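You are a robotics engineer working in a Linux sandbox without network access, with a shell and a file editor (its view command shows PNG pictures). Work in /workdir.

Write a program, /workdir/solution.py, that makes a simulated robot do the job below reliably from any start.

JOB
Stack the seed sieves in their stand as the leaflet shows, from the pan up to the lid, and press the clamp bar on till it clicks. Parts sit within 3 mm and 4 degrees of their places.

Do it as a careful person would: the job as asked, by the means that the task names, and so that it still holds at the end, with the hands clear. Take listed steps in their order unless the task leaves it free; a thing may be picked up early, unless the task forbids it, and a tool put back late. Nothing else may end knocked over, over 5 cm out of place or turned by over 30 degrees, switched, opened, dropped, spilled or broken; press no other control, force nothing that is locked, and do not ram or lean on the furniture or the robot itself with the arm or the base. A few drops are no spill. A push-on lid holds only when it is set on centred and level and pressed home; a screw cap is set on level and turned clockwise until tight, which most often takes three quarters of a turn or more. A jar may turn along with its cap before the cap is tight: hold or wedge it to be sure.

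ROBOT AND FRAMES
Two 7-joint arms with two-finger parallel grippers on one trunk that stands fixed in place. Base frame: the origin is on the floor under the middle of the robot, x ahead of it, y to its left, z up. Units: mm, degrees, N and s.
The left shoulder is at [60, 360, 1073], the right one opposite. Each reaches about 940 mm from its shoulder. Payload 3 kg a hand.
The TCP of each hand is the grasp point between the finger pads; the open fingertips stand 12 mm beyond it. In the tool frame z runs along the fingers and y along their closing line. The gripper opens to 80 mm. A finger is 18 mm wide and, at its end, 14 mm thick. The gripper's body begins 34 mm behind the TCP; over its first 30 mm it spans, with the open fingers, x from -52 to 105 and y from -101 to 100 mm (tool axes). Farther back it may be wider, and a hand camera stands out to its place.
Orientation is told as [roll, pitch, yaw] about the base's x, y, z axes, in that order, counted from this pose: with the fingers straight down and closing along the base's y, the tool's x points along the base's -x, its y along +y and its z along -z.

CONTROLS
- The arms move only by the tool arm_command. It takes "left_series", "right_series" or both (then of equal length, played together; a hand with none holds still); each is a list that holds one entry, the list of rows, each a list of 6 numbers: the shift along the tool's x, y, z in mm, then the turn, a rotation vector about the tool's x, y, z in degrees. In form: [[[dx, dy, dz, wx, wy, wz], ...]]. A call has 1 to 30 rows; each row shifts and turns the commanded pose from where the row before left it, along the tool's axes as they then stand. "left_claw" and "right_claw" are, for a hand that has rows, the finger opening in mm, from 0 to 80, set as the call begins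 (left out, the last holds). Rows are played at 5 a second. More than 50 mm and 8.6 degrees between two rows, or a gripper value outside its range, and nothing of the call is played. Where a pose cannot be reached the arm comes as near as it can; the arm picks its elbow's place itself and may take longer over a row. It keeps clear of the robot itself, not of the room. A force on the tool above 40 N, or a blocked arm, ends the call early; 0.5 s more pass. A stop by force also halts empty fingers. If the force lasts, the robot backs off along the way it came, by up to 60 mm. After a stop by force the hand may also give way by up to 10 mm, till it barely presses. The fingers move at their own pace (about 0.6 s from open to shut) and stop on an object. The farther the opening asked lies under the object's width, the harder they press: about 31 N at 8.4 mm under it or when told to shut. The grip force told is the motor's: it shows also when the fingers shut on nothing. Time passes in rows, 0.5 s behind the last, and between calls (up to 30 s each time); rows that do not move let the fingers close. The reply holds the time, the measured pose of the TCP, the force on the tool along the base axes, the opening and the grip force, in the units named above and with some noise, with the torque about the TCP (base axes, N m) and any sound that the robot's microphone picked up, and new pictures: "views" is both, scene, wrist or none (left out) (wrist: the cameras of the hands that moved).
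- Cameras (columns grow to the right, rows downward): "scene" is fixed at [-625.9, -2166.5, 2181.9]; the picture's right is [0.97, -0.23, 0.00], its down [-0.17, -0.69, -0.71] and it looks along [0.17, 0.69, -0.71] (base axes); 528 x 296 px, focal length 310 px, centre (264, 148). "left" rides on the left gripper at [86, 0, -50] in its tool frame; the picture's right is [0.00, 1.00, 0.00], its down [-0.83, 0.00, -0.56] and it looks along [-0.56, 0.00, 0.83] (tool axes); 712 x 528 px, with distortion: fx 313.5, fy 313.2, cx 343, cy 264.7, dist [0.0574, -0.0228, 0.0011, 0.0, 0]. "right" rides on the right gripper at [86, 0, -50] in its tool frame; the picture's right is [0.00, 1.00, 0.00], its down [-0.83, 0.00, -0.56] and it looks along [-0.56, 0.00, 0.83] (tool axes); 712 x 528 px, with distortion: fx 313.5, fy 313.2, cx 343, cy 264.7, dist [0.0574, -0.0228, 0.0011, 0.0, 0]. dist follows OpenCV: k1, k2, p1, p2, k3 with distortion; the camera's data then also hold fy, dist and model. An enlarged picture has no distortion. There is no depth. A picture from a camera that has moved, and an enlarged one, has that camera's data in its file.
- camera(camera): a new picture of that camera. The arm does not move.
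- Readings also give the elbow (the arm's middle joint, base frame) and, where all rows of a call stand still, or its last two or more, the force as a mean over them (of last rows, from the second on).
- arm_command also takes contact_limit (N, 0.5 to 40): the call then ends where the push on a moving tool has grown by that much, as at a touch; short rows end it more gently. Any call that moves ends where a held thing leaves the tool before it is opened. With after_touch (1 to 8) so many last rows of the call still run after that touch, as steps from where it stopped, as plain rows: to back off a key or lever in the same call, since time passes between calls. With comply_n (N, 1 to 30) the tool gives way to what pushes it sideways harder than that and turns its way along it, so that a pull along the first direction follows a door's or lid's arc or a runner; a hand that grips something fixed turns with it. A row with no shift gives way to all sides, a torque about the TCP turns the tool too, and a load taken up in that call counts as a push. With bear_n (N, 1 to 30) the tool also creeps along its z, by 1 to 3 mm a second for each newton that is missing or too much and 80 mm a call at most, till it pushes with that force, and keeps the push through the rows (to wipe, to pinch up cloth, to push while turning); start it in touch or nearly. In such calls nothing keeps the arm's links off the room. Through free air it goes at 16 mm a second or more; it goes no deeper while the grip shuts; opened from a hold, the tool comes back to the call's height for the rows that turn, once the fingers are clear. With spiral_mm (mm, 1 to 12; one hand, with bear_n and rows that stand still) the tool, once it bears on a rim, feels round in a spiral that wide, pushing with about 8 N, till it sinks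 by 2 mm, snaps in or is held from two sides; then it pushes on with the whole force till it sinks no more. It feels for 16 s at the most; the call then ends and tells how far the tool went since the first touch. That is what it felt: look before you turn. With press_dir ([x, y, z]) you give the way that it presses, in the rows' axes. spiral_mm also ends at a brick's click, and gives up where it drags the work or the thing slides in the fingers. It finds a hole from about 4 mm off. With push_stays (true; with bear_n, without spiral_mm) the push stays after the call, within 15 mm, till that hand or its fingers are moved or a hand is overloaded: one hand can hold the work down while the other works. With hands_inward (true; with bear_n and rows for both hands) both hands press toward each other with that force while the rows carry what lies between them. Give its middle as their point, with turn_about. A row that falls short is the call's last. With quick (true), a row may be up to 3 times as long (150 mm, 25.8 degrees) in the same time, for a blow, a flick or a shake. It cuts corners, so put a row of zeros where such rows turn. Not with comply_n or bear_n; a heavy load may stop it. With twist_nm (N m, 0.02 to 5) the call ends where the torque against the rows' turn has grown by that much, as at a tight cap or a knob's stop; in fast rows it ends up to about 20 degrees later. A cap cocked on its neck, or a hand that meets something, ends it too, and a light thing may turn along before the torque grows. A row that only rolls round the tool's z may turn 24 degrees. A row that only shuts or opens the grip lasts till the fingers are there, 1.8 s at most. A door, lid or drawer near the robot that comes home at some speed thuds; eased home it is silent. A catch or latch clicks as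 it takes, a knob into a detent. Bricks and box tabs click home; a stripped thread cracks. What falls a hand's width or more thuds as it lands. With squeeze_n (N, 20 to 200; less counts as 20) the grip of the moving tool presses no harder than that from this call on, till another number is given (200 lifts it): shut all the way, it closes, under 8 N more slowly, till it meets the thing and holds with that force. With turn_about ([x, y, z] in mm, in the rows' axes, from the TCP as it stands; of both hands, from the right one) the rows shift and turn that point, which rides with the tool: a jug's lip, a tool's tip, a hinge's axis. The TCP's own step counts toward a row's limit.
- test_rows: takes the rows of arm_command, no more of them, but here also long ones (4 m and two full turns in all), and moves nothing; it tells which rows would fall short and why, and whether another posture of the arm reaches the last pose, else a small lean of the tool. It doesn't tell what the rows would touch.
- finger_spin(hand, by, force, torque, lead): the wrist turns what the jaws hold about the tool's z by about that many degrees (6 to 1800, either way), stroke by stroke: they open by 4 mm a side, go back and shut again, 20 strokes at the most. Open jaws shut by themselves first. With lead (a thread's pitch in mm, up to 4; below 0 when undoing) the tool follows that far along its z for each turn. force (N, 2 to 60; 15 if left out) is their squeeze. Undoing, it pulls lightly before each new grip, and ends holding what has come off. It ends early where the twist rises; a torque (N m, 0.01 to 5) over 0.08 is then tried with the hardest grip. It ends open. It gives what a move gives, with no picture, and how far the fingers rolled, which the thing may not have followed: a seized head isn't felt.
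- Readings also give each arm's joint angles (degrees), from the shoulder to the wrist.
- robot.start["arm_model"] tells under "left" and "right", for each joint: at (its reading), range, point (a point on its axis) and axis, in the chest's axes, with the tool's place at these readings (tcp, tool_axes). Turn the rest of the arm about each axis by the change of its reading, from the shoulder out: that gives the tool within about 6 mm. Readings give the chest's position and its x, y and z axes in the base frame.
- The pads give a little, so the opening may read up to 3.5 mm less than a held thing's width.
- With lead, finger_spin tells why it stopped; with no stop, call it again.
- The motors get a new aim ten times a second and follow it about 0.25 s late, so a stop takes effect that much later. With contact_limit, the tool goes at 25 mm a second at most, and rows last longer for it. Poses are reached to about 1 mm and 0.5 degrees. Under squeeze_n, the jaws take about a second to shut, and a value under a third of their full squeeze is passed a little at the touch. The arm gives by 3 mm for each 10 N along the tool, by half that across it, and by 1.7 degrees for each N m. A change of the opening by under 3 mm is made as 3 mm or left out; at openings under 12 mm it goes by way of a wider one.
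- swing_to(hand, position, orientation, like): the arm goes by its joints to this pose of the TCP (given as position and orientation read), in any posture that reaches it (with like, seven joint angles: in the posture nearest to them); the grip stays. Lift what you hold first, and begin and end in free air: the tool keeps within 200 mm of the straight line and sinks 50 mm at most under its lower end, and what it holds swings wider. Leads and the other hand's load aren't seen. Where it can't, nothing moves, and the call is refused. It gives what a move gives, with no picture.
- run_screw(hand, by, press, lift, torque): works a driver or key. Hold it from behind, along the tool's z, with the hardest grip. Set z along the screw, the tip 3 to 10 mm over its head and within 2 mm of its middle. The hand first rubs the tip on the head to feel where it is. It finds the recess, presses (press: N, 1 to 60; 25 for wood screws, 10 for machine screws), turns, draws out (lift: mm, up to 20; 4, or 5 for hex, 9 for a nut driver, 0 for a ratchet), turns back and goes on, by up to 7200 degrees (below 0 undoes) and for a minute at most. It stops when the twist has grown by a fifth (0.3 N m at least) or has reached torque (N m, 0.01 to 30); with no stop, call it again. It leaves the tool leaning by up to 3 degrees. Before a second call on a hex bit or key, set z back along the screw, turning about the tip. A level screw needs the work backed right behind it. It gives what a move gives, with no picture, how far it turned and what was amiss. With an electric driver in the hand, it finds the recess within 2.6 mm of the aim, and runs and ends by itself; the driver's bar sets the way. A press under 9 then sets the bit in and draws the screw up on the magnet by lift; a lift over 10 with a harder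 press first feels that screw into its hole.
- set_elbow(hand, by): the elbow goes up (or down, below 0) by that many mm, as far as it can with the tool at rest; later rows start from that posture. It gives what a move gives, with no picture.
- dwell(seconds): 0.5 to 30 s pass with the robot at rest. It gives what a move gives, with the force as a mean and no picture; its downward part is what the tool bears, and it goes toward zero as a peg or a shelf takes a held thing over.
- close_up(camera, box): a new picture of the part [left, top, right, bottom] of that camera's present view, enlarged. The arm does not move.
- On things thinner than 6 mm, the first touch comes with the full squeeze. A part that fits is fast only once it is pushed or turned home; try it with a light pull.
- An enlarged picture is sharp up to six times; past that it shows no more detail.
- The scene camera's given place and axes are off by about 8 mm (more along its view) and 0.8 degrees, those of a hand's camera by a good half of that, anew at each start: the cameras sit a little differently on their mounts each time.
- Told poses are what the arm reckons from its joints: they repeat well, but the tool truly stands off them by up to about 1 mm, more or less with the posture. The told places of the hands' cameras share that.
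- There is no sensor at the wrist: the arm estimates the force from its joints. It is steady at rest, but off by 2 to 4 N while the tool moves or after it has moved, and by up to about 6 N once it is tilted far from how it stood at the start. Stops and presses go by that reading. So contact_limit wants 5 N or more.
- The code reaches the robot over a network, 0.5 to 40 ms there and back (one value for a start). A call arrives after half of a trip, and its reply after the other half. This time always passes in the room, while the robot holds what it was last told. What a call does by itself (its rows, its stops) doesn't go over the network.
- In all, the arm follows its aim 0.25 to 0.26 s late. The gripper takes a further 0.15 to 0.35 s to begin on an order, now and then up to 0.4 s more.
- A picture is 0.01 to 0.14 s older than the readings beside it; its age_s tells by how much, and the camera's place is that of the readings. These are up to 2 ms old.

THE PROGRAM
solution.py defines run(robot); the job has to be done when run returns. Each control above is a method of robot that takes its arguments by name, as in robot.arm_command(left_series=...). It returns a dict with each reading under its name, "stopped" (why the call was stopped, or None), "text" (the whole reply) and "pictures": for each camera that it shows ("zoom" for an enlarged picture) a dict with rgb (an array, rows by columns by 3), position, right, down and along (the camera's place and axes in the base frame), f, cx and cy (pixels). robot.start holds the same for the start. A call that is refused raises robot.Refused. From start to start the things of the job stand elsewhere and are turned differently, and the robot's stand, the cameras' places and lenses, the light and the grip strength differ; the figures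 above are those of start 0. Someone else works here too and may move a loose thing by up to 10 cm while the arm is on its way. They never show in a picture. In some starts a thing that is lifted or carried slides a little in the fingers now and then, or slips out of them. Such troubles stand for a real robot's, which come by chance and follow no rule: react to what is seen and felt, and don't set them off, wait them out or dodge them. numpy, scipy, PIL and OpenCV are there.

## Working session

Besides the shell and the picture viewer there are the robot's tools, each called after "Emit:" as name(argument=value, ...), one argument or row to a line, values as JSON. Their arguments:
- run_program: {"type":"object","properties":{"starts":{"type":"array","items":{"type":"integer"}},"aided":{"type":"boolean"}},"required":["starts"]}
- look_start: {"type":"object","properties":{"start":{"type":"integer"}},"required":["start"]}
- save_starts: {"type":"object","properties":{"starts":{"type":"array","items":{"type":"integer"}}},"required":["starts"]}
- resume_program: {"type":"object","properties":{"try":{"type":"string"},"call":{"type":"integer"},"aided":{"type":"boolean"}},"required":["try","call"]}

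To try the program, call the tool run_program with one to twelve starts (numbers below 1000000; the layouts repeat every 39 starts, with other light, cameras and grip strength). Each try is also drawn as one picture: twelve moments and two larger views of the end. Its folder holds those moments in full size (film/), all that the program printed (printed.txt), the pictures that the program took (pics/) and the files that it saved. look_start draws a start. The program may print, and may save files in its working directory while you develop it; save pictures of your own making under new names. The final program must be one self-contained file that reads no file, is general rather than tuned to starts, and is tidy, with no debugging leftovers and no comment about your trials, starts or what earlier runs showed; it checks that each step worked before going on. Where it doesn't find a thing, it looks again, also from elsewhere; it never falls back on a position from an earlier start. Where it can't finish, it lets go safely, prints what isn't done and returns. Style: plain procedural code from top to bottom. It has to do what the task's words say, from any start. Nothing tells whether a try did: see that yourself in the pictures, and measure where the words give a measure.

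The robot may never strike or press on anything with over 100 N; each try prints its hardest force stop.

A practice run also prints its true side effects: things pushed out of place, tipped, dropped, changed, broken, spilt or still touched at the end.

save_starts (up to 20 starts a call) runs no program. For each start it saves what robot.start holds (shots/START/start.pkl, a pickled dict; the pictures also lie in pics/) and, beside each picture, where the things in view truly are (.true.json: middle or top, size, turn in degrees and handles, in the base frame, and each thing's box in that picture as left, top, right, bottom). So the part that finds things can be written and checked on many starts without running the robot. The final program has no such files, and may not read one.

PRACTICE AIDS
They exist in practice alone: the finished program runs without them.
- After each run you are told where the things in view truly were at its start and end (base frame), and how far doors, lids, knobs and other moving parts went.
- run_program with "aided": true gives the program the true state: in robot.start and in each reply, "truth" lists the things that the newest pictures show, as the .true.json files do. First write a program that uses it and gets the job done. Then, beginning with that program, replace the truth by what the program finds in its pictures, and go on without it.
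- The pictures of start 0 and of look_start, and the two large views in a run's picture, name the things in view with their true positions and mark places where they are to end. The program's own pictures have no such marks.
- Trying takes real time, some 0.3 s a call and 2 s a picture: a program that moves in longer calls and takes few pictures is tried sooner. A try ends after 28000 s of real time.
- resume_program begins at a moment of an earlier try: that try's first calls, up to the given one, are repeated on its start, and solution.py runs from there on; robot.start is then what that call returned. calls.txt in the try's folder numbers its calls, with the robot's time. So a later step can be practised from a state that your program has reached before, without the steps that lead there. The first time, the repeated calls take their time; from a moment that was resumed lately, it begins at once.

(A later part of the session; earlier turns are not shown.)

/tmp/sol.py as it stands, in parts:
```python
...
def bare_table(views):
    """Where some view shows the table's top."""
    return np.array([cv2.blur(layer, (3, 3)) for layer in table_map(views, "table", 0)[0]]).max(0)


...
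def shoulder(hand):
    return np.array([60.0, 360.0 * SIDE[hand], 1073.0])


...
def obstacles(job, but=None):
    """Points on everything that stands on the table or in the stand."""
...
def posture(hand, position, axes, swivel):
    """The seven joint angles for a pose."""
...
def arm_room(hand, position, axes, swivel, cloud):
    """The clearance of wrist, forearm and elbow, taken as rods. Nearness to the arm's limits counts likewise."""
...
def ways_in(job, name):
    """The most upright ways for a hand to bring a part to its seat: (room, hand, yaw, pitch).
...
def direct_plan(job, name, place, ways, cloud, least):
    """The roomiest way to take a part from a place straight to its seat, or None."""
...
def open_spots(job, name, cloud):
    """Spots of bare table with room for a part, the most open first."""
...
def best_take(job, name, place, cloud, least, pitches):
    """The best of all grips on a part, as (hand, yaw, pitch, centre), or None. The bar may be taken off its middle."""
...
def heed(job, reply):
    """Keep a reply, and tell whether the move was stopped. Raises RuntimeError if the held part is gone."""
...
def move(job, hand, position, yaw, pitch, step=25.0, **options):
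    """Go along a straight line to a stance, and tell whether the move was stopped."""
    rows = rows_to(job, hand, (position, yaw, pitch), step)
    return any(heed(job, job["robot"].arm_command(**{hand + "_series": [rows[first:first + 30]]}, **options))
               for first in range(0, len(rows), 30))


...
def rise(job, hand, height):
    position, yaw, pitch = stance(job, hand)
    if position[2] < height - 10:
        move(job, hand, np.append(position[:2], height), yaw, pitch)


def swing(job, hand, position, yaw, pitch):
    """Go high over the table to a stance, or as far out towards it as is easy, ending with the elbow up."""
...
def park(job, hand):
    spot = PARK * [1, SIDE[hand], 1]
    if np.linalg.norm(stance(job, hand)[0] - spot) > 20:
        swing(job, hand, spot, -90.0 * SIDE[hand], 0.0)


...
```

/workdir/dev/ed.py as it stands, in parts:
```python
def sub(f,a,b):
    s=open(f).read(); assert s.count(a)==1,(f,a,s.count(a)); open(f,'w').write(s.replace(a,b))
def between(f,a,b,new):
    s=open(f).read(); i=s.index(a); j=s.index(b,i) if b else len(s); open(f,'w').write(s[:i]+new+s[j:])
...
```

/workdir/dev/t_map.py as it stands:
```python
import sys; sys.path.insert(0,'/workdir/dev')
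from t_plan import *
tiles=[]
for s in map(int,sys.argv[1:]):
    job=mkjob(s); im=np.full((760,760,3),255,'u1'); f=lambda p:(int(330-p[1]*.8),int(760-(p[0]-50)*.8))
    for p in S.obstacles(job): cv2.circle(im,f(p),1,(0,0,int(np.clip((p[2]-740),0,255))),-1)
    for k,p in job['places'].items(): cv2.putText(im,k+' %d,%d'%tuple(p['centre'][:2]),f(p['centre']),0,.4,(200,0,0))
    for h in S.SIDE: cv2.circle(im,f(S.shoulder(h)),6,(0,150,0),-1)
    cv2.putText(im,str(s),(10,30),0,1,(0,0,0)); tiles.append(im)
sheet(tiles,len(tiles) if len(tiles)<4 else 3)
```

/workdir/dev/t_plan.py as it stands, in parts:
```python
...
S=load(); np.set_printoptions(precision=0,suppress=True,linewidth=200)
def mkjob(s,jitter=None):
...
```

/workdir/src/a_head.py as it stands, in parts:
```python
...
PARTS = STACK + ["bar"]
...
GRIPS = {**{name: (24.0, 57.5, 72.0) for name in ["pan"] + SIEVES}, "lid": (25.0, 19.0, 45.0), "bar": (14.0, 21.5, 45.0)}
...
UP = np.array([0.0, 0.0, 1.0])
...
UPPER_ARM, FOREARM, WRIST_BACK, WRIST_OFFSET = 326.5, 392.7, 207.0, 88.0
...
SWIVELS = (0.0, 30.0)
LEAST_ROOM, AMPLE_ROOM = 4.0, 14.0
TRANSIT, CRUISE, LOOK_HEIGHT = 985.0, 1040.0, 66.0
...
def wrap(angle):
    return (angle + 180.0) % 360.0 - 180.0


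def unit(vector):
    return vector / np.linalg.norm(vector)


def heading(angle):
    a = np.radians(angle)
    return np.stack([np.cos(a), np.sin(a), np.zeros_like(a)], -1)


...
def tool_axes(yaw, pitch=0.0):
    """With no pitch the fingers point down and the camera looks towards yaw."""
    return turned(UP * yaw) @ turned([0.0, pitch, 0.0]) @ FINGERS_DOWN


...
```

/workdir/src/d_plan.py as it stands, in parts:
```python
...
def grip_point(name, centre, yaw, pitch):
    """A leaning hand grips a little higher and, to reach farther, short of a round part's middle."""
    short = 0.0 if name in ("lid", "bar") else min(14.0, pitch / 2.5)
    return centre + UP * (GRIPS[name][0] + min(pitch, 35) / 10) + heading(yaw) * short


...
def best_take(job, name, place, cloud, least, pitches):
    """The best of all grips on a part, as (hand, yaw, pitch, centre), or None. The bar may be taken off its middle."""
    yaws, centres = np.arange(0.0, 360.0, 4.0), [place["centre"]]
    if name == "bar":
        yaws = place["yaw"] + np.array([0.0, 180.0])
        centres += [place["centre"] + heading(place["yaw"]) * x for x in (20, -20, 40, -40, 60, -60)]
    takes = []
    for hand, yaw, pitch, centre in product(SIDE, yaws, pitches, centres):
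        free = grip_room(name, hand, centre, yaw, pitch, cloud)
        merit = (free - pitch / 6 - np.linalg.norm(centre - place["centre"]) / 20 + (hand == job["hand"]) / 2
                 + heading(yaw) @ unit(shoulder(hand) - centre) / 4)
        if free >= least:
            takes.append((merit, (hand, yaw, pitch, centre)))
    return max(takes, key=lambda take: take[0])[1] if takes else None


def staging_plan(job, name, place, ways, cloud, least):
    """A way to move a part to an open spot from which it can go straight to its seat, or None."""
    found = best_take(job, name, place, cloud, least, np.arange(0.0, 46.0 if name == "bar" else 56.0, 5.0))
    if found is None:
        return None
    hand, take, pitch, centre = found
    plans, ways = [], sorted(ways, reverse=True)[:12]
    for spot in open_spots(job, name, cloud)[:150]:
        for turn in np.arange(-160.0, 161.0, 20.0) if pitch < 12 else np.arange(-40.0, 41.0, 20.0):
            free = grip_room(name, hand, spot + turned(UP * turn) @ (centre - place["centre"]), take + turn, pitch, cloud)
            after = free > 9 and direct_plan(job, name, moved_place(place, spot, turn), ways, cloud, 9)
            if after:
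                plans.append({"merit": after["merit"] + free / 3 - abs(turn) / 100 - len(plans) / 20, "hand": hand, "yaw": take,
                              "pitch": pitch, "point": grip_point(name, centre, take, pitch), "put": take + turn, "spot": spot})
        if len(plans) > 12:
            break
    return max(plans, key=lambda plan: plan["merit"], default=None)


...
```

```bash
cd /workdir && cat src/e_act.py; cat dev/debug.py; cat dev/build.sh; cat dev/ed.py
```

```text
# ---------------------------------------------------------------- moving

def stance(job, hand):
    """Position, yaw and pitch of a hand."""
    position, axes = tool_pose(job["now"], hand)
    yaw = bearing(axes[:, 1]) - 90
    return position, yaw, np.degrees(np.arcsin(-axes[:, 2] @ heading(yaw)))


def rows_to(job, hand, goal, step):
    """Rows along a straight line to a stance; the wrist turns the way round that its range allows."""
    first, last = [np.array([*position, wrist_turn(hand, position, yaw), pitch])
                   for position, yaw, pitch in (stance(job, hand), goal)]
    for count in range(int(np.linalg.norm((last - first)[:3]) / step) + 1, 1000):
        poses = [tool_pose(job["now"], hand)]
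        poses += [(at[:3], tool_axes(at[3] - wrist_turn(hand, at[:3], 0.0), at[4]))
                  for at in np.linspace(first, last, count + 1)[1:]]
        rows = np.array([[*(end - start) @ axes, *Rotation.from_matrix(axes.T @ after).as_rotvec(degrees=True)]
                         for (start, axes), (end, after) in zip(poses, poses[1:])])
        if np.linalg.norm(rows[:, 3:], axis=1).max() < 8.3:
            return rows.tolist()


def heed(job, reply):
    """Keep a reply, and tell whether the move was stopped. Raises RuntimeError if the held part is gone."""
    job["now"] = reply
    if job["held"] and reply[job["hand"] + "_gripper_width"] < GRIPS[job["held"]["name"]][1] - 8:
        job["held"] = None
        raise RuntimeError("it slipped out of the fingers")
    return bool(reply["stopped"])


def move(job, hand, position, yaw, pitch, step=25.0, **options):
    """Go along a straight line to a stance, and tell whether the move was stopped."""
    rows = rows_to(job, hand, (position, yaw, pitch), step)
    return any(heed(job, job["robot"].arm_command(**{hand + "_series": [rows[first:first + 30]]}, **options))
               for first in range(0, len(rows), 30))


def set_jaws(job, hand, opening):
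    if abs(job["now"][hand + "_gripper_width"] - opening) > 2:
        heed(job, job["robot"].arm_command(**{hand + "_series": [[[0.0] * 6]], hand + "_claw": opening}))
    return job["now"][hand + "_gripper_width"]


def settle(job, hand, position, yaw, pitch, within=0.7, **options):
    """Go to a stance that is close by, and make up for what the arm falls short."""
    for _ in range(4):
        at, now_yaw, now_pitch = stance(job, hand)
        if max(np.linalg.norm(at - position), abs(wrap(now_yaw - yaw)), abs(now_pitch - pitch)) < within:
            return
        move(job, hand, position, yaw, pitch, step=15.0, **options)
    if np.linalg.norm(stance(job, hand)[0] - position) > within + 3:
        raise RuntimeError("the hand did not get there")


def feel_to(job, hand, position, yaw, pitch):
    """Go among the things on the table, slowly, so that an unexpected touch stops the hand."""
    for limit in (9.0, 12.0):
        if not move(job, hand, position, yaw, pitch, step=45.0, contact_limit=limit):
            return
    raise RuntimeError("something is in the hand's way")


def rise(job, hand, height):
    position, yaw, pitch = stance(job, hand)
    if position[2] < height - 10:
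        move(job, hand, np.append(position[:2], height), yaw, pitch)


def swing(job, hand, position, yaw, pitch):
    """Go high over the table to a stance, or as far out towards it as is easy, ending with the elbow up."""
    rise(job, hand, CRUISE)
    out = (position - WRIST_BACK * tool_axes(yaw, pitch)[:, 2] - shoulder(hand)) * [1, 1, 0]
    reach = min(np.linalg.norm(out), 740.0)
    position, lean = position - out + unit(out) * reach, (reach - 550) / 5
    posture = [-SIDE[hand] * bearing(out), lean, 0, 118 - 1.3 * lean, 0, 60, SIDE[hand] * wrist_turn(hand, position, yaw) - 45]
    try:
        stopped = heed(job, job["robot"].swing_to(hand=hand, position=position.tolist(), like=np.array(posture).tolist(),
                                                  orientation=[0.0, float(pitch), float(wrap(yaw))]))
    except job["robot"].Refused:
        stopped = move(job, hand, position, yaw, pitch)
    if stopped:
        raise RuntimeError("something is in the arm's way")


def park(job, hand):
    spot = PARK * [1, SIDE[hand], 1]
    if np.linalg.norm(stance(job, hand)[0] - spot) > 20:
        swing(job, hand, spot, -90.0 * SIDE[hand], 0.0)


def change_to(job, hand):
    """Work with one hand, and keep the other out of its way."""
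    park(job, "right" if hand == "left" else "left")
    job["hand"] = hand


def travel(job, hand, position, yaw, pitch):
    """Go over everything on the table to a stance above a position."""
    change_to(job, hand)
    at, now_yaw, now_pitch = stance(job, hand)
    if max(np.linalg.norm((at - position)[:2]), abs(wrap(now_yaw - yaw)), abs(now_pitch - pitch)) > 4:
        swing(job, hand, np.append(position[:2], CRUISE), yaw, pitch)
        settle(job, hand, np.append(position[:2], TRANSIT), yaw, pitch, within=2.0)


# ---------------------------------------------------------------- looking

def look(job, hand):
    return make_view({**job["now"], **job["robot"].camera(camera=hand)}, hand, job["mounts"][hand])


def note_label(place, marks):
    place["marks"] = place.get("marks", 0) + marks
    place["label"], place["sharpness"] = label_of(place["marks"])


def survey(job):
    """Find the stand, the leaflet and the parts that are still to be stacked; look from more places if one is missing."""
    loose = [name for name in PARTS if name not in job["seated"]]
    views = []
    for outlooks in (OUTLOOKS, MORE_OUTLOOKS):
        for hand in sorted(SIDE, key=lambda hand: hand != job["hand"]):
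            change_to(job, hand)
            for (x, y, z), yaw, pitch in outlooks:
                swing(job, hand, np.array([x, y * SIDE[hand], z], float), yaw * SIDE[hand], pitch)
                set_jaws(job, hand, 80.0)
                views.append(look(job, hand))
        if not job["sights"]:
            locate(views, job["mounts"], [], STACK, 12)
        places, sights = locate(views, job["mounts"], job["sights"], loose + ["stand"], 5)
        if len(places) > len(loose):
            break
    job["sights"] += sights
    if "stand" not in places:
        raise RuntimeError("the stand is not to be seen")
    for name in set(SIEVES) & set(places):
        note_label(places[name], sum(wall_marks(view, name, places[name]["centre"], np.eye(3)) for view in views))
    places["leaflet"] = find_leaflet(views)
    job.update(places=places, bare=bare_table(views))


def inspect(job, hand, name, slack):
    """Look closely at a part that stands on the table, and correct its place and the camera's mount."""
    view, place = look(job, hand), job["places"][name]
    fitted, quality = fit_upright(view, name, place, slack)
    if quality < 0.55:
        raise RuntimeError("it is not where it was")
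    if np.linalg.norm((fitted["centre"] - place["centre"])[:2]) > 5:
        place = {"centre": np.append(fitted["centre"][:2], TABLE), "yaw": fitted["yaw"]}
    job["sights"].append(sight_of(view, place, fitted))
    adjust(job["mounts"], job["sights"])
    fitted = fit_upright(view, name, fitted, 3)[0]
    job["places"][name] = place = dict(place, centre=np.append(fitted["centre"][:2], TABLE), yaw=fitted["yaw"])
    if name in SIEVES:
        note_label(place, wall_marks(view, name, fitted["centre"], np.eye(3)))


def look_at_held(job, hand):
    """Measure how the part sits in the fingers, where it may have slid. Gives the view, with that part blanked out."""
    view, held = look(job, hand), job["held"]
    name, (position, tool) = held["name"], tool_pose(job["now"], hand)
    slack = [1.5, 1.5, 2, 0, 2 if name in SIEVES else 0.5, 0]
    fits = [fit(view, name, position + tool @ (held["centre"] + UP * slide), tool @ held["axes"], slack) for slide in (0, 4, 8, 12, -4)]
    centre, axes, quality = fits[np.argmax([found[2] - 0.02 * k for k, found in enumerate(fits)])]
    held["seen"] = quality > 0.35
    if held["seen"]:
        held.update(centre=(centre - position) @ tool, axes=tool.T @ axes)
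        if name in SIEVES:
            note_label(held, wall_marks(view, name, centre, axes))
    blank_out(view, name, position + tool @ held["centre"], tool @ held["axes"])
    return view


def check_stand(job, view):
    """Make sure that the stand is where it was, and let the view add to what is known of it."""
    stand = job["places"]["stand"]
    fitted, quality = fit_upright(view, "base" if job["seated"] else "stand", stand, 6)
    if quality < 0.4 or np.linalg.norm((fitted["centre"] - stand["centre"])[:2]) > 7:
        raise RuntimeError("the stand is not where it was")
    job["sights"].append(sight_of(view, stand, fitted))
    adjust(job["mounts"], job["sights"])


def seat_seen(job, view, name):
    """Where to seat a part: in the one below, and as near to the stand's axis as the play between them allows."""
    seat = seat_of(job, name)
    fitted, quality = fit_upright(view, "base" if job["seated"] else "stand", job["places"]["stand"], 3)
    if quality > 0.5:
        seat[:2] = fitted["centre"][:2]
    if name in SIEVES[1:] + ["lid"]:
        fitted, quality = fit_upright(view, job["seated"][-1], {"centre": seat - UP * PITCH, "yaw": None}, 3)
        off = (fitted["centre"] - seat) * [1, 1, 0]
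        if quality > 0.55:
            seat += off * ramp(1.0 / np.linalg.norm(off), 1.0, 0.0)
    return seat


def look_at_stack(job, hand, name):
    """Find a part that lies on the stack. Gives its place, and whether that is right."""
    view, seat, stand = look(job, hand), seat_of(job, name), job["places"]["stand"]
    level = turned(UP * stand["yaw"])
    centre, axes, quality = fit(view, "footed pan" if name == "pan" else name, seat, level, [3, 3, 3, 3, 3, 0])
    if quality < 0.7:
        centre, axes, quality = max([(centre, axes, quality + 0.1)] + [
            fit(view, name, seat + UP * 4, turned(8 * heading(way)) @ level, [4, 4, 4, 8, 8, 0]) for way in np.arange(0.0, 360.0, 60.0)
        ], key=lambda found: found[2])
    if quality < 0.5:
        raise RuntimeError("it is not to be seen")
    place = {"centre": centre, "yaw": stand["yaw"] if name == "bar" else None}
    right = np.linalg.norm((centre - seat)[:2]) < 4 and centre[2] - seat[2] < 3 and axes[2, 2] > np.cos(np.radians(4))
    if name in SIEVES:
        note_label(place, np.roll(wall_marks(view, name, centre, axes), round(stand["yaw"])))
        right &= abs(wrap(place["label"] - stand["yaw"] - job["front"])) < 3.5
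    elif name == "lid":
        far_rim = heading(bearing(seat - camera_pose(view)[0]) + np.arange(-60.0, 61.0, 3.0))
        covered = seat + UP * SPIGOT + far_rim[:, None] * np.arange(RADIUS - 4, RADIUS + 1)[:, None]
        right &= sample(view["maps"][SIEVES[-1]], project(view, covered)).max(1).mean() < 0.1
    return place, right


# ---------------------------------------------------------------- handling

def hover(job, hand, point, yaw, pitch, opening):
    """Bring the open hand to where it looks down on a point."""
    travel(job, hand, point, yaw, pitch)
    set_jaws(job, hand, opening)
    feel_to(job, hand, point + UP * LOOK_HEIGHT, yaw, pitch)


def approach(job, name):
    """Bring a hand over a part, planning anew until a close look bears the plan out."""
    plan = None
    for _ in range(5):
        last, plan = plan, plan_for(job, name)
        if plan is None:
            raise RuntimeError("no hand can get at it")
        if last and last["hand"] == plan["hand"] and abs(wrap(last["yaw"] - plan["yaw"])) + abs(last["pitch"] - plan["pitch"]) < 20:
            break
        hover(job, plan["hand"], plan["point"], plan["yaw"], plan["pitch"], 0.0 if "end" in plan else GRIPS[name][2])
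        inspect(job, plan["hand"], name, 8)
    return plan


def reach_down(job, hand, point, yaw, pitch, opening):
    travel(job, hand, point, yaw, pitch)
    set_jaws(job, hand, opening)
    feel_to(job, hand, point + UP * 25, yaw, pitch)
    settle(job, hand, point + UP * 25, yaw, pitch, within=1.2)
    feel_to(job, hand, point, yaw, pitch)


def shove(job, plan):
    """Slide a part over the table with the shut fingertips."""
    hand, yaw, pitch = plan["hand"], plan["yaw"], plan["pitch"]
    reach_down(job, hand, plan["point"], yaw, pitch, 0.0)
    job["places"] = None
    move(job, hand, plan["end"], yaw, pitch, contact_limit=14.0)
    move(job, hand, stance(job, hand)[0] - 4 * unit(plan["end"] - plan["point"]), yaw, pitch)


def grip(job, hand, name, place):
    """Close the fingers on a part that lies between them."""
    _, width, opening = GRIPS[name]
    if abs(set_jaws(job, hand, 0.0) - width) > 4:
        set_jaws(job, hand, opening)
        raise RuntimeError("the fingers did not close on it")
    (position, tool), yaw = tool_pose(job["now"], hand), stance(job, hand)[1]
    job["held"] = {"name": name, "centre": (place["centre"] - position) @ tool * [1, 0, 1],
                   "axes": tool.T @ turned(UP * yaw), "from": stance(job, hand)}
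    if name in SIEVES:
        note_label(job["held"], np.roll(place["marks"], -round(yaw)) / 4)


def level_stance(held, centre, yaw):
    """The stance in which the held part is level, with its underside at centre."""
    up = held["axes"][:, 2]
    pitch = np.degrees(np.arctan2(up[0], -up[2]))
    return centre - tool_axes(yaw, pitch) @ held["centre"], yaw, pitch


def touch_down(job, hand, centre, yaw):
    """Lower the held part till it rests. Gives how far above centre it did."""
    position, yaw, pitch = level_stance(job["held"], centre, yaw)
    for _ in range(2):
        move(job, hand, position - UP * 4, yaw, pitch, step=1.5, contact_limit=6.0)
        left = stance(job, hand)[0][2] - position[2]
        if left < 2 or job["now"][hand + "_ft_force"][2] > 4:
            break
    return left


def let_go(job, hand):
    name, job["held"] = job["held"]["name"], None
    set_jaws(job, hand, GRIPS[name][2])
    rise(job, hand, stance(job, hand)[0][2] + LOOK_HEIGHT)


def set_down(job, hand, spot, yaw):
    """Stand the held part on the table."""
    held = job["held"]
    travel(job, hand, *level_stance(held, spot, yaw))
    feel_to(job, hand, *level_stance(held, spot + UP * 18, yaw))
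    touch_down(job, hand, spot, yaw)
    job["places"][held["name"]] = place = {"centre": spot.copy(), "yaw": yaw if held["name"] == "bar" else None}
    if "marks" in held:
        note_label(place, np.roll(held["marks"], round(yaw)) / 4)
    let_go(job, hand)


def put_back(job):
    """Return the held part to where it was taken from."""
    hand, (position, yaw, pitch) = job["hand"], job["held"]["from"]
    travel(job, hand, position, yaw, pitch)
    move(job, hand, position + UP * 15, yaw, pitch, contact_limit=9.0)
    move(job, hand, position - UP * 3, yaw, pitch, step=2.0, contact_limit=6.0)
    let_go(job, hand)


def line_up(job, hand, name, gap):
    """Hold the part level at a gap over its seat, going by views that show both. Gives the seat and the yaw."""
    held, stand = job["held"], job["places"]["stand"]
    seat, yaw = seat_of(job, name), stance(job, hand)[1]
    feel_to(job, hand, *level_stance(held, seat + UP * (gap + 8), yaw))
    for _ in range(3):
        seat = seat_seen(job, look_at_held(job, hand), name)
        if not held["seen"]:
            raise RuntimeError("it has shifted in the fingers")
        if name in SIEVES:
            yaw = stand["yaw"] + job["front"] - held["label"]
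        elif name == "bar":
            yaw += wrap(2 * (stand["yaw"] - yaw)) / 2
        if room(hand, *level_stance(held, seat, yaw), GRIPS[name][2], obstacles(job, but=name)) < 0:
            raise RuntimeError("the hand has no room to seat it")
        goal, (position, now_yaw, now_pitch) = level_stance(held, seat + UP * gap, yaw), stance(job, hand)
        settle(job, hand, *goal, contact_limit=9.0)
        if max(np.linalg.norm((goal[0] - position)[:2]), abs(wrap(now_yaw - yaw)) / 2, abs(now_pitch - goal[2]) / 2) < 2.5:
            break
    return seat, yaw


def nest(job, hand, name):
    """Lower the held part into the one below; if it will not go in, that one is to be looked at again."""
    for shift in (0.0, 2.0, -2.0):
        seat, yaw = line_up(job, hand, name, SPIGOT + 4)
        if touch_down(job, hand, seat + heading(yaw) * shift, yaw) < SPIGOT / 2:
            return
    del job["seated"][-1:]
    raise RuntimeError("it does not go in")


def clamp(job, hand):
    """Lower the bar on to the pins and press it until it clicks."""
    for shift in (0.0, 1.0, -1.0):
        seat, yaw = line_up(job, hand, "bar", 21)
        if touch_down(job, hand, seat + heading(yaw) * shift + UP * 4, yaw) < 8:
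            position, yaw, pitch = stance(job, hand)
            move(job, hand, position - UP * 22, yaw, pitch, step=0.8, contact_limit=32.0)
            if "snap" in str(job["now"].get("heard")):
                return
    raise RuntimeError("it does not click")


def fetch(job, name):
    """Bring a part from the table over the stand, or else to where that can be done."""
    plan = approach(job, name)
    if "end" in plan:
        shove(job, plan)
        return
    hand = plan["hand"]
    reach_down(job, hand, plan["point"], plan["yaw"], plan["pitch"], GRIPS[name][2])
    inspect(job, hand, name, 4)
    grip(job, hand, name, job["places"].pop(name))
    if "spot" in plan:
        set_down(job, hand, plan["spot"], plan["put"])
        return
    travel(job, hand, *level_stance(job["held"], seat_of(job, name), plan["put"]))
    check_stand(job, look_at_held(job, hand))


def review(job, name):
    """Look at the part on top of the stack: count it as seated, or take it up again."""
    hand = job["hand"]
    position, yaw, pitch = stance(job, hand)
    if np.linalg.norm((position - seat_of(job, name))[:2]) > 20:
        ways = ways_in(job, name)
        if not ways:
            raise RuntimeError("no hand can get at its seat")
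        _, hand, yaw, pitch = max(ways)
        hover(job, hand, grip_point(name, seat_of(job, name), yaw, pitch), yaw, pitch, GRIPS[name][2])
    place, right = look_at_stack(job, hand, name)
    if right:
        job["seated"].append(name)
        return
    reach_down(job, hand, grip_point(name, place["centre"], yaw, pitch), yaw, pitch, GRIPS[name][2])
    grip(job, hand, name, place)


def choose_front(job):
    """The long side of the stand to which most labels can be turned in one go."""
    def merit(front):
        trial = dict(job, front=front)
        ways = {name: ways_in(trial, name) for name in SIEVES if name in job["places"]}
        return sum(5 * bool(own) + bool(direct_plan(trial, name, job["places"][name], own, obstacles(job, but=name), 2 * LEAST_ROOM))
                   for name, own in ways.items())

    return max((90.0, -90.0), key=merit)


def next_move(job, name):
    """Do the next thing that a part needs. One that is not on the table is looked for on the stack."""
    if job["places"] is None:
        survey(job)
    job["front"] = job["front"] or choose_front(job)
    if name in job["places"]:
        fetch(job, name)
    else:
        review(job, name)
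    if job["held"] and name == "bar":
        clamp(job, job["hand"])
        job["seated"].append(name)
    elif job["held"]:
        nest(job, job["hand"], name)
    if job["held"]:
        let_go(job, job["hand"])


def run(robot):
    job = {"robot": robot, "now": robot.start, "hand": "left", "held": None, "seated": [], "front": None,
           "places": None, "mounts": {hand: np.zeros(6) for hand in SIDE}, "sights": []}
    for hand in SIDE:
        rise(job, hand, CRUISE + 60)
    moves = []
    while len(job["seated"]) < len(PARTS) and moves.count(PARTS[len(job["seated"])]) < 14:
        moves.append(PARTS[len(job["seated"])])
        try:
            if job["held"]:
                put_back(job)
            next_move(job, moves[-1])
        except (RuntimeError, robot.Refused) as trouble:
            print(f"{moves[-1]}: {trouble}")
            job["places"] = None
    if job["held"]:
        put_back(job)
    for hand in SIDE:
        park(job, hand)
    left = PARTS[len(job["seated"]):]
    print("Not in place: " + ", ".join(left) if left else "The sieves are stacked and the bar has clicked home.")


# ======== development appendix
import pickle as _pk, time as _time, traceback as _tb
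_D = {'f': None, 'job': None, 'T': {}, 'views': []}
_N = {'seed pan': 'pan', 'sieve lid': 'lid', 'clamp bar': 'bar', 'sieve stand': 'stand', 'leaflet': 'leaflet', **{c + ' sieve': c for c in SIEVES}}
def _fmt(v):
    if isinstance(v, np.ndarray): return '[' + ' '.join(f'{x:.1f}' for x in v.ravel()[:9]) + ']'
    if isinstance(v, (float, np.floating)): return f'{v:.2f}'
    if isinstance(v, dict): return '{' + ' '.join(f'{k}={_fmt(x)}' for k, x in v.items() if k not in ('marks', 'axes', 'from')) + '}'
    if isinstance(v, (list, tuple)): return '(' + ' '.join(_fmt(x) for x in v) + ')'
    return str(v)
def _log(*a):
    t = _D['job']['now'].get('clock', 0) if _D['job'] else 0
    _D['f'].write(f'{t:6.1f} ' + ' '.join(_fmt(x) for x in a) + '\n'); _D['f'].flush()
class _Robot:
    def __init__(s, r): s.r = r; s.start = r.start; s.Refused = r.Refused; s.n = 0
    def __getattr__(s, k):
        def call(**kw):
            s.n += 1
            try: rep = getattr(s.r, k)(**kw)
            except s.Refused as e: _log('REFUSED', k, e); raise
            for t in rep.get('truth') or []:
                if t['name'] in _N: _D['T'][_N[t['name']]] = t
            if k == 'arm_command':
                h = 'left' if 'left_series' in kw else 'right'
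                o = {a: b for a, b in kw.items() if 'series' not in a}
                _log(f'      #{s.n}', h[0], len(kw[h + '_series'][0]), o if o else '', '->', np.array(rep[h + '_position']), np.array(rep[h + '_orientation']), 'F', np.array(rep[h + '_ft_force']), 'w', rep[h + '_gripper_width'], (rep['stopped'] or '')[:90], rep.get('heard') or '', 'elbow', np.round(rep[h + '_elbow']).astype(int).tolist())
            elif k == 'swing_to':
                h = kw['hand']; _log(f'      #{s.n} swing', h[0], '->', np.array(rep[h + '_position']), np.array(rep[h + '_orientation']), 'J', np.round(rep[h + '_joint angles']).astype(int).tolist(), 'w', rep[h + '_gripper_width'], (rep['stopped'] or '')[:90], rep.get('heard') or '', 'elbow', np.round(rep[h + '_elbow']).astype(int).tolist())
            elif k == 'camera':
                h = kw['camera']; now = {**_D['job']['now'], **rep}
                pic = dict(rep['pictures'][h]); pic['rgb'] = cv2.imencode('.jpg', pic['rgb'], [cv2.IMWRITE_JPEG_QUALITY, 97, cv2.IMWRITE_JPEG_SAMPLING_FACTOR, cv2.IMWRITE_JPEG_SAMPLING_FACTOR_444])[1]
                with open('views.pkl', 'ab') as f:
                    _pk.dump(dict(n=s.n, hand=h, reading={**{a: b for a, b in now.items() if a.startswith(h)}, 'pictures': {h: pic}}, mount=_D['job']['mounts'][h].copy(), truth=rep.get('truth'),
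                              held=_D['job']['held'], places=_D['job']['places'], seated=_D['job']['seated'], by=[x.name for x in _tb.extract_stack()[:-2] if x.name != 'outer'][-2:]), f)
                _log(f'      #{s.n} picture', h)
            return rep
        return call
def _err(name, centre):
    t = _D['T'].get('stand' if name == 'base' else name)
    return '' if t is None else 'err' + _fmt(np.array([centre[0] - t['centre'][0], centre[1] - t['centre'][1], centre[2] - t['foot_top_z'][0]])) + f" true yaw {t['yaw']} tilt {t['tilt']}"
def _wrap(name, after):
    inner = globals()[name]
    def outer(*a, **k):
        t0 = _time.process_time()
        if a and isinstance(a[0], dict) and 'robot' in a[0] and _D['job'] is None: _D['job'] = a[0]
        try: r = inner(*a, **k)
        except RuntimeError as e: _log('!!', name, e); raise
        if after: after(r, _time.process_time() - t0, *a, **k)
        return r
    globals()[name] = outer
def _after_survey(r, dt, job):
    _log('survey', dt, job['mounts'])
    for n, p in job['places'].items(): _log('   ', n, p, _err(n, p['centre']))
    _pk.dump({k: v for k, v in job.items() if k in ('places', 'bare', 'hand', 'seated', 'front')}, open(f"survey{int(job['now']['clock'])}.pkl", 'wb'))
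def _after_fit(r, dt, view, name, centre, axes, slack):
    if not any(x.name in ('locate', '<listcomp>') for x in _tb.extract_stack()):
        _log('   fit', name, r[0], 'moved', r[0] - centre, 'yaw', bearing(r[1][:, 0]), 'tilt', np.degrees(r[1][:2, 2]), 'q', r[2], _err(name, r[0]))
_wrap('rise', None)
_wrap('survey', _after_survey); _wrap('fit', _after_fit)
_wrap('plan_for', lambda r, dt, job, name: _log('PLAN', name, r, dt))
_wrap('note_label', lambda r, dt, place, marks: _log('   label', place['label'], 'sharp', f"{place['sharpness']:.3f}", 'this', label_of(marks)))
_wrap('inspect', lambda r, dt, job, hand, name, slack: _log('inspect', name, job['places'][name], job['mounts'][hand]))
_wrap('touch_down', lambda r, dt, *a: _log('touch_down left', r))
_wrap('look_at_held', lambda r, dt, job, hand: _log('   held', job['held'], _err(job['held']['name'], tool_pose(job['now'], hand)[0] + tool_pose(job['now'], hand)[1] @ job['held']['centre'])))
_wrap('look_at_stack', lambda r, dt, job, hand, name: _log('SEATED' if r[1] else '!! not seated', name, r[0]))
_wrap('choose_front', lambda r, dt, job: _log('front', r, dt))
_wrap('next_move', None); _wrap('put_back', None); _wrap('seat_seen', lambda r, dt, job, view, name: _log('   aim', r, _err('stand', r), 'consensus', _err('stand', job['places']['stand']['centre'])))
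_run = run
def run(robot):
    _D['f'] = open('log.txt', 'w')
    try: _run(_Robot(robot))
    except Exception: _log(_tb.format_exc()); raise
    _log('END')
#!/bin/bash
cd /workdir; cat src/a_head.py src/b_vision.py src/c_fit.py src/d_plan.py src/e_act.py > solution.py
[ "$1" = final ] || cat dev/debug.py >> solution.py
python3 -c "import solution" && wc -l solution.py
def sub(f,a,b):
    s=open(f).read(); assert s.count(a)==1,(f,a,s.count(a)); open(f,'w').write(s.replace(a,b))
def between(f,a,b,new):
    s=open(f).read(); i=s.index(a); j=s.index(b,i) if b else len(s); open(f,'w').write(s[:i]+new+s[j:])
A,B,C,D,E=['/workdir/src/'+x+'.py' for x in 'a_head b_vision c_fit d_plan e_act'.split()]
```

```bash
cd /workdir && cat dev/t_plan.py dev/judge.py dev/data.py dev/t_pick.py; ls; ls runs 2>/dev/null | tail -5; nproc
```

```text
import sys,time; sys.path.insert(0,'/workdir/dev')
from data import *
S=load(); np.set_printoptions(precision=0,suppress=True,linewidth=200)
def mkjob(s,jitter=None):
    T=layout(s)
    P={k:dict(centre=np.array(t['centre'][:2]+[740.]),yaw=t['yaw'] if k in('bar','stand','leaflet') else None) for k,t in T.items()}
    for k in S.SIEVES:
        if k in P: P[k].update(label=T[k]['yaw']-90,marks=np.zeros(360))
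    xy=np.array([p['centre'][:2] for k,p in P.items() if k!='leaflet']); lo,hi=xy.min(0)-[45,150],xy.max(0)+[200,45]
    job=dict(places=P,front=90,seated=[],hand='right',bare=((S.GRID>lo)&(S.GRID<hi)).all(-1)*1.)
    if 'leaflet' in P:
        d=(S.GRID-P['leaflet']['centre'][:2])@S.turned(S.UP*P['leaflet']['yaw'])[:2,:2]; job['bare'][(abs(d)<[210,97]).all(-1)]=0
    return job
def simulate(job,only=None):
    P=job['places']; o=[]
    for n in S.PARTS:
        if n not in P: o.append(n+'?'); continue
        r=n[:3]
        for k in range(6 if not only or n in only else 0):
            p=S.plan_for(job,n)
            if p is None: r+=' NONE'; break
            job['hand']=p['hand']
            if 'end' in p:
                d=p['end']-p['point']; L=np.linalg.norm(d)-8; fr=min(S.room(p['hand'],p['point']+d*t,p['yaw'],p['pitch'],0,S.obstacles(job,n)) for t in np.linspace(0,1,12))
                r+=f" shove({p['hand'][0]}{fr:.0f} p{p['pitch']:.0f} y{S.wrap(p['yaw']-S.bearing(d)):.0f} to{S.bearing(d):.0f} d{L:.0f})"; P[n]=S.moved_place(P[n],P[n]['centre']+S.unit(d)*L,0); continue
            fr=min(14,S.room(p['hand'],p['point'],p['yaw'],p['pitch'],S.GRIPS[n][2],S.obstacles(job,n))); off=np.hypot(*(p['point']-P[n]['centre'])[:2])
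            r+=f" {p['hand'][0]}{fr:.0f}"+(f"p{p['pitch']:.0f}" if p['pitch'] else '')+(f'o{off:.0f}' if off>15 else '')
            if 'spot' not in p: r+=f"/{S.grip_room(n,p['hand'],S.seat_of(job,n),p['put'],p['pitch'],S.obstacles(job,n)):.0f}"; break
            P[n]=S.moved_place(P[n],p['spot'],p['put']-p['yaw'])
        P[n]=dict(centre=S.seat_of(job,n),yaw=P['stand']['yaw'] if n=='bar' else None)
        if not only or n in only: o.append(r)
    return '|'.join(o)
if __name__=='__main__':
    only=[a for a in sys.argv[1:] if not a.isdigit()]
    for s in [int(a) for a in sys.argv[1:] if a.isdigit()] or range(39):
        t0=time.time(); print(s,simulate(mkjob(s),only),round(time.time()-t0),flush=True)
"""Summary of the logs of a batch."""
import sys,glob,re
for d in sorted(sum([glob.glob(f'/workdir/runs/{p}*') for p in sys.argv[1:]],[])):
    try: L=open(d+'/log.txt').read().split('\n')
    except OSError: continue
    print(d.split('/')[-1], L[-2][:12])
    for i,l in enumerate(L):
        if re.search(r'!! (next_move|put_back|not seated)|blocked|REFUSED|passed its limit|Error|thud|fall',l) or (re.search('PLAN .*(end=|None)',l)): print('    ',re.sub(r' elbow.*','',l)[:200])
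import pickle,glob,sys,numpy as np,cv2,importlib.util
from scipy.spatial.transform import Rotation as Rot
NAMES={'seed pan':'pan','sieve lid':'lid','clamp bar':'bar','sieve stand':'stand','leaflet':'leaflet',**{c+' sieve':c for c in 'blue green yellow orange red'.split()}}
def load(parts='a_head b_vision c_fit d_plan e_act'.split()):
    import types,os
    m=types.ModuleType('sol'); src=''.join(open(f'/workdir/src/{p}.py').read() for p in parts if os.path.exists(f'/workdir/src/{p}.py'))
    open('/tmp/sol.py','w').write(src); exec(compile(src,'/tmp/sol.py','exec'),m.__dict__); return m
def reading(l,w=80):
    h=l['hand']; p,R=l['pose']
    return {'pictures':{h:l['pic']},h+'_position':p,h+'_orientation':Rot.from_matrix(R@np.diag([-1.,1,-1])).as_euler('xyz',degrees=True),h+'_gripper_width':w}
def truth(L):
    T={}
    for l in L:
        for t in l['truth'] or []:
            if t['name'] in NAMES: T.setdefault(NAMES[t['name']],t)
    return T
SURVEYS=sorted(glob.glob('/workdir/runs/009_start*/log.pkl'))
def overlay(S,view,name,centre,axes,size=300,im=None,crop=True):
    eye=(S.camera_pose(view)[0]-centre)@axes; E=S.outline(name,eye)
    px,n,off,st,seen=S.find_edges(view,E,centre,axes,3)
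    c=(px.min(0)+px.max(0))/2; r=(px.max(0)-px.min(0)).max()*.62+4; s=size/2/r
    rgb=view['picture']['rgb'][...,::-1].astype('f'); 
    M=np.array([[s,0,size/2-s*c[0]],[0,s,size/2-s*c[1]]]); im=cv2.warpAffine(rgb,M,(size,size),flags=cv2.INTER_CUBIC)
    im=(255*np.clip(im/max(np.percentile(im,97),1),0,1)**.7).astype('u1')
    for p,o,t,f in zip(px,off,st,seen):
        q=(p-c)*s+size/2
        if np.abs(q).max()<1e4: cv2.circle(im,(int(q[0]*16),int(q[1]*16)),16,(128,128,128) if not f else (0,255,0) if t>.5 and abs(o)<1.5 else (0,0,255),-1,cv2.LINE_AA,4)
    return im
def sheet(tiles,cols,f='view/m.png'):
    tiles=list(tiles)
    while len(tiles)%cols: tiles.append(np.zeros_like(tiles[0]))
    cv2.imwrite(f,np.vstack([np.hstack(tiles[i:i+cols]) for i in range(0,len(tiles),cols)]))
from layouts import things
def layout(s):
    T={NAMES[k]:t for k,t in things(s).items() if k in NAMES}
    for f in glob.glob('runs/00[789]_start*/log.pkl'):
        if int(f.split('start')[1].split('/')[0])%39==s:
            for k,t in truth(pickle.load(open(f,'rb'))).items(): T.setdefault(k,t)
    return T
def views_of(run):
    out=[]
    with open(f'/workdir/runs/{run}/views.pkl','rb') as f:
        while True:
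            try: v=pickle.load(f)
            except EOFError: return out
            v['T']={NAMES[t['name']]:t for t in v['truth'] or [] if t['name'] in NAMES}; out.append(v)
def view_of(S,v,mount=None):
    h=v['hand']; r=dict(v['reading']); pic=dict(r['pictures'][h]); pic['rgb']=cv2.imdecode(pic['rgb'],1); r['pictures']={h:pic}
    return S.make_view(r,h,v['mount'].copy() if mount is None else mount)
import sys,os; sys.path.insert(0,'/workdir/dev')
from data import *
S=load(); np.set_printoptions(precision=1,suppress=True,linewidth=220)
tiles=[]
for a in sys.argv[1:]:
    run,n=a.split('#'); run=[r for r in os.listdir('runs') if r.endswith(run) and os.path.exists(f'runs/{r}/views.pkl')]; run=sorted(run)[-1]
    v=[v for v in views_of(run) if v['n']==int(n)][0]
    im=view_of(S,v)['picture']['rgb'][...,::-1].astype('f'); im=(255*np.clip(im/np.percentile(im,98),0,1)**.8).astype('u1')
    tiles.append(im); nm=S.PARTS[min(7,len(v['seated']))]; print(run,n,v['by'],nm,{k:v['T'].get(nm,{}).get(k) for k in('centre','tilt','yaw')},v['reading'][v['hand']+'_position'],v['reading'][v['hand']+'_orientation'],v['reading'][v['hand']+'_gripper_width'])
sheet(tiles,min(len(tiles),2))
dev
pics
runs
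shots
solution.py
src
start0
view
016_start112
016_start113
016_start114
016_start115
017_start0
2
```

```bash
cd /workdir && cp -r src /tmp/src_v3 && PYTHONPATH=dev python3 - <<'E'
from ed import *
between(E,"def swing(job","def park(job",'''def swing(job, hand, position, yaw, pitch, swivel=0.0):
    """Go high over the table to a stance, or as far out towards it as is easy, ending with the elbow up."""
    rise(job, hand, CRUISE)
    axes = tool_axes(yaw, pitch)
    out = (position - WRIST_BACK * axes[:, 2] - shoulder(hand)) * [1, 1, 0]
    position = position - out + unit(out) * min(np.linalg.norm(out), 740.0)
    try:
        stopped = heed(job, job["robot"].swing_to(hand=hand, position=position.tolist(), orientation=[0.0, float(pitch), float(wrap(yaw))],
                                                  like=np.array(posture(hand, position, axes, swivel)).tolist()))
    except job["robot"].Refused:
        stopped = move(job, hand, position, yaw, pitch)
    if stopped:
        raise RuntimeError("something is in the arm's way")


''')
sub(E,'''        swing(job, hand, np.append(position[:2], CRUISE), yaw, pitch)
''','''        cloud = obstacles(job)
        swivel = max(SWIVELS, key=lambda swivel: min(arm_room(hand, position, tool_axes(yaw, pitch), swivel, cloud), 2 * LEAST_ROOM))
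        swing(job, hand, np.append(position[:2], CRUISE), yaw, pitch, swivel)
''')
sub(E,'''    job.update(places=places, bare=bare_table(views))''','''    job.update(places=places, bare=bare_table(views), surveyed=True)''')
sub(E,'''    job["places"] = None
    move(job, hand, plan["end"]''','''    job["surveyed"] = False
    move(job, hand, plan["end"]''')
sub(E,'''    if job["places"] is None:
''','''    if not job["surveyed"]:
''')
sub(E,'''"places": None, "mounts"''','''"places": {}, "surveyed": False, "mounts"''')
sub(E,'''            job["places"] = None
''','''            job["surveyed"] = False
''')
sub(E,'''obstacles(job, but=name)) < 0:''','''obstacles(job, but=name)) < -1:''')
sub(D,'''    short = 0.0 if name in ("lid", "bar") else min(14.0, pitch / 2.5)
    return centre + UP * (GRIPS[name][0] + min(pitch, 35) / 10) + heading(yaw) * short''','''    short = 0.0 if name in ("lid", "bar") else np.clip(pitch / 2.5, -14, 14)
    return centre + UP * (GRIPS[name][0] + min(abs(pitch), 35) / 10) + heading(yaw) * short''')
sub(D,'''merit = (free - pitch / 6 -''','''merit = (free - max(pitch, -2 * pitch) / 6 -''')
sub(D,'''np.arange(0.0, 46.0 if name == "bar" else 56.0, 5.0))''','''np.arange(-30.0, 46.0 if name == "bar" else 56.0, 5.0))''')
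sub(D,'''if pitch < 12 else''','''if abs(pitch) < 12 else''')
E
(timeout 560 python3 dev/t_plan.py 38 34 28 0 1 2 3 > /tmp/p1.txt 2>&1 &) ; timeout 560 python3 dev/t_plan.py 4 5 6 7 8 9 10 11; cat /tmp/p1.txt
```

```text
4 pan l11/10|blu l14/9|gre r14/9|yel r14p20 r12/9|ora r14p5 r12/9|red l8/9|lid l13/7|bar l14/13 9
5 pan l14p5 l14/10|blu l14/9|gre l14/9|yel r14p25 r13/9|ora r9/9|red r14p10 r14/9|lid l14/7|bar shove(r11 p0 y-180 to106 d20) r14o60 r13/13 18
6 pan l14/10|blu r14/9|gre r14p10 r14/9|yel r14p10 r13/9|ora l14/9|red r14/9|lid l14p10 r12/7|bar l12/13 8
7 pan r14p10 r14/10|blu r14/9|gre l12/9|yel r14p15 r14/9|ora r14/9|red l14/9|lid l14/7|bar l14p15o40 l14/13 8
8 pan l11/10|blu l12/9|gre r9/9|yel r14p20 r14/9|ora l11/8|red r14p10 r10/9|lid l14/7|bar l12o40 l14/13 7
9 pan r14p10 r14/10|blu r9/9|gre l14/9|yel r14p5 r10/9|ora l14/9|red r14/9|lid r14/7|bar l12p20o60 l14/13 9
10 pan r14/10|blu r14p30 r14/9|gre r14/9|yel r14/9|ora l14p50 r12/9|red l10/9|lid r14/7|bar l14/13 7
11 pan l10/10|blu r14p5 r14/9|gre l14/9|yel r12p30 r14/9|ora r14/9|red r14/9|lid r12/7|bar shove(l4 p0 y-85 to15 d20) r1p25o60 r14/13 82
38 pan r14/10|blu r14/5|gre r14/9|yel l14 r14/9|ora NONE|red r14/9|lid r14p40 r14/7|bar r14/13 15
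34 pan r14p10 r9/10|blu r11/9|gre r14/9|yel r2p50 r14/9|ora r14/9|red r10/9|lid r14/7|bar l14o60 l14/13 14
28 pan r12/10|blu l14p5 l14/9|gre l12/9|yel r14/9|ora r14p10 r14/9|red r14/9|lid?|bar shove(l10 p0 y180 to95 d30) l11o20 l14/14 11
0 pan r14/10|blu r14/9|gre r11/9|yel l14 r14/9|ora r14/9|red r14/9|lid r14/7|bar r11/13 3
1 pan r14/10|blu r10/9|gre r14/9|yel l14p25 l14/9|ora r14/9|red l14/9|lid l14p10 l14/7|bar l14p10o40 l14/13 8
2 pan l9/10|blu r12/9|gre r14p5 r10/9|yel l14/9|ora l14/9|red l14p15 l14/9|lid r14/7|bar r12p45o60 l13/13 7
3 pan NONE|blu l14/5|gre r14p10 r14/7|yel l14p20 l14/9|ora l14/9|red l10/9|lid l14/7|bar l14p15o60 l14/13 9
```

```bash
cd /workdir && cat > /tmp/t1.py <<'E'
import sys; sys.path.insert(0,'/workdir/dev')
from t_plan import *
for s,n in ((3,'pan'),(38,'orange')):
    job=mkjob(s); P=job['places']
    for m in S.PARTS[:S.PARTS.index(n)]: P.pop(m); job['seated'].append(m)
    print(s,{k:(v['centre'][:2],v['yaw']) for k,v in P.items()})
    ways=S.ways_in(job,n); cloud=S.obstacles(job,n); print(len(ways),sorted(ways,reverse=True)[:3])
    for least in (8,4,1,-2):
        print(least,S.direct_plan(job,n,P[n],ways,cloud,least),S.best_take(job,n,P[n],cloud,least,np.arange(-30,56.,5)))
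    print(S.open_spots(job,n,cloud)[:10])
E
python3 /tmp/t1.py; python3 dev/t_map.py 3 38
```

```text
3 {'stand': (array([306.,  -7.]), -87.0), 'pan': (array([ 562., -119.]), None), 'blue': (array([704., 137.]), None), 'green': (array([347., 137.]), None), 'yellow': (array([857.,  55.]), None), 'orange': (array([668., -82.]), None), 'red': (array([452.,  -7.]), None), 'lid': (array([584., 102.]), None), 'bar': (array([ 423., -148.]), 19.0), 'leaflet': (array([ 526., -322.]), 175.0)}
0 []
8 None ('left', np.float64(136.0), np.float64(0.0), array([ 562., -119.,  740.]))
4 None ('left', np.float64(136.0), np.float64(0.0), array([ 562., -119.,  740.]))
1 None ('left', np.float64(136.0), np.float64(0.0), array([ 562., -119.,  740.]))
-2 None ('left', np.float64(136.0), np.float64(0.0), array([ 562., -119.,  740.]))
[array([570., -30., 740.]), array([ 810., -120.,  740.]), array([810., -90., 740.]), array([840., -90., 740.]), array([ 840., -120.,  740.]), array([480., 120., 740.]), array([450., 120., 740.]), array([ 570., -120.,  740.]), array([600.,   0., 740.]), array([570.,   0., 740.])]
38 {'stand': (array([749., -90.]), -100.0), 'orange': (array([871., -32.]), None), 'red': (array([588., -78.]), None), 'lid': (array([ 896., -234.]), None), 'bar': (array([ 762., -312.]), -57.0), 'leaflet': (array([1062.,  -28.]), -85.0)}
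18 [(np.float64(9.384721001285858), 'right', np.float64(113.0), 0.0), (np.float64(9.384721001285842), 'right', np.float64(128.0), 0.0), (np.float64(9.303608468012213), 'right', np.float64(125.0), 0.0)]
8 None None
4 None None
1 None None
-2 None None
[array([600.,  90., 740.]), array([630.,  90., 740.]), array([600., 120., 740.]), array([630., 120., 740.]), array([600., 150., 740.]), array([630., 150., 740.]), array([600.,  60., 740.]), array([660., 120., 740.]), array([630.,  60., 740.]), array([600., 180., 740.])]
```

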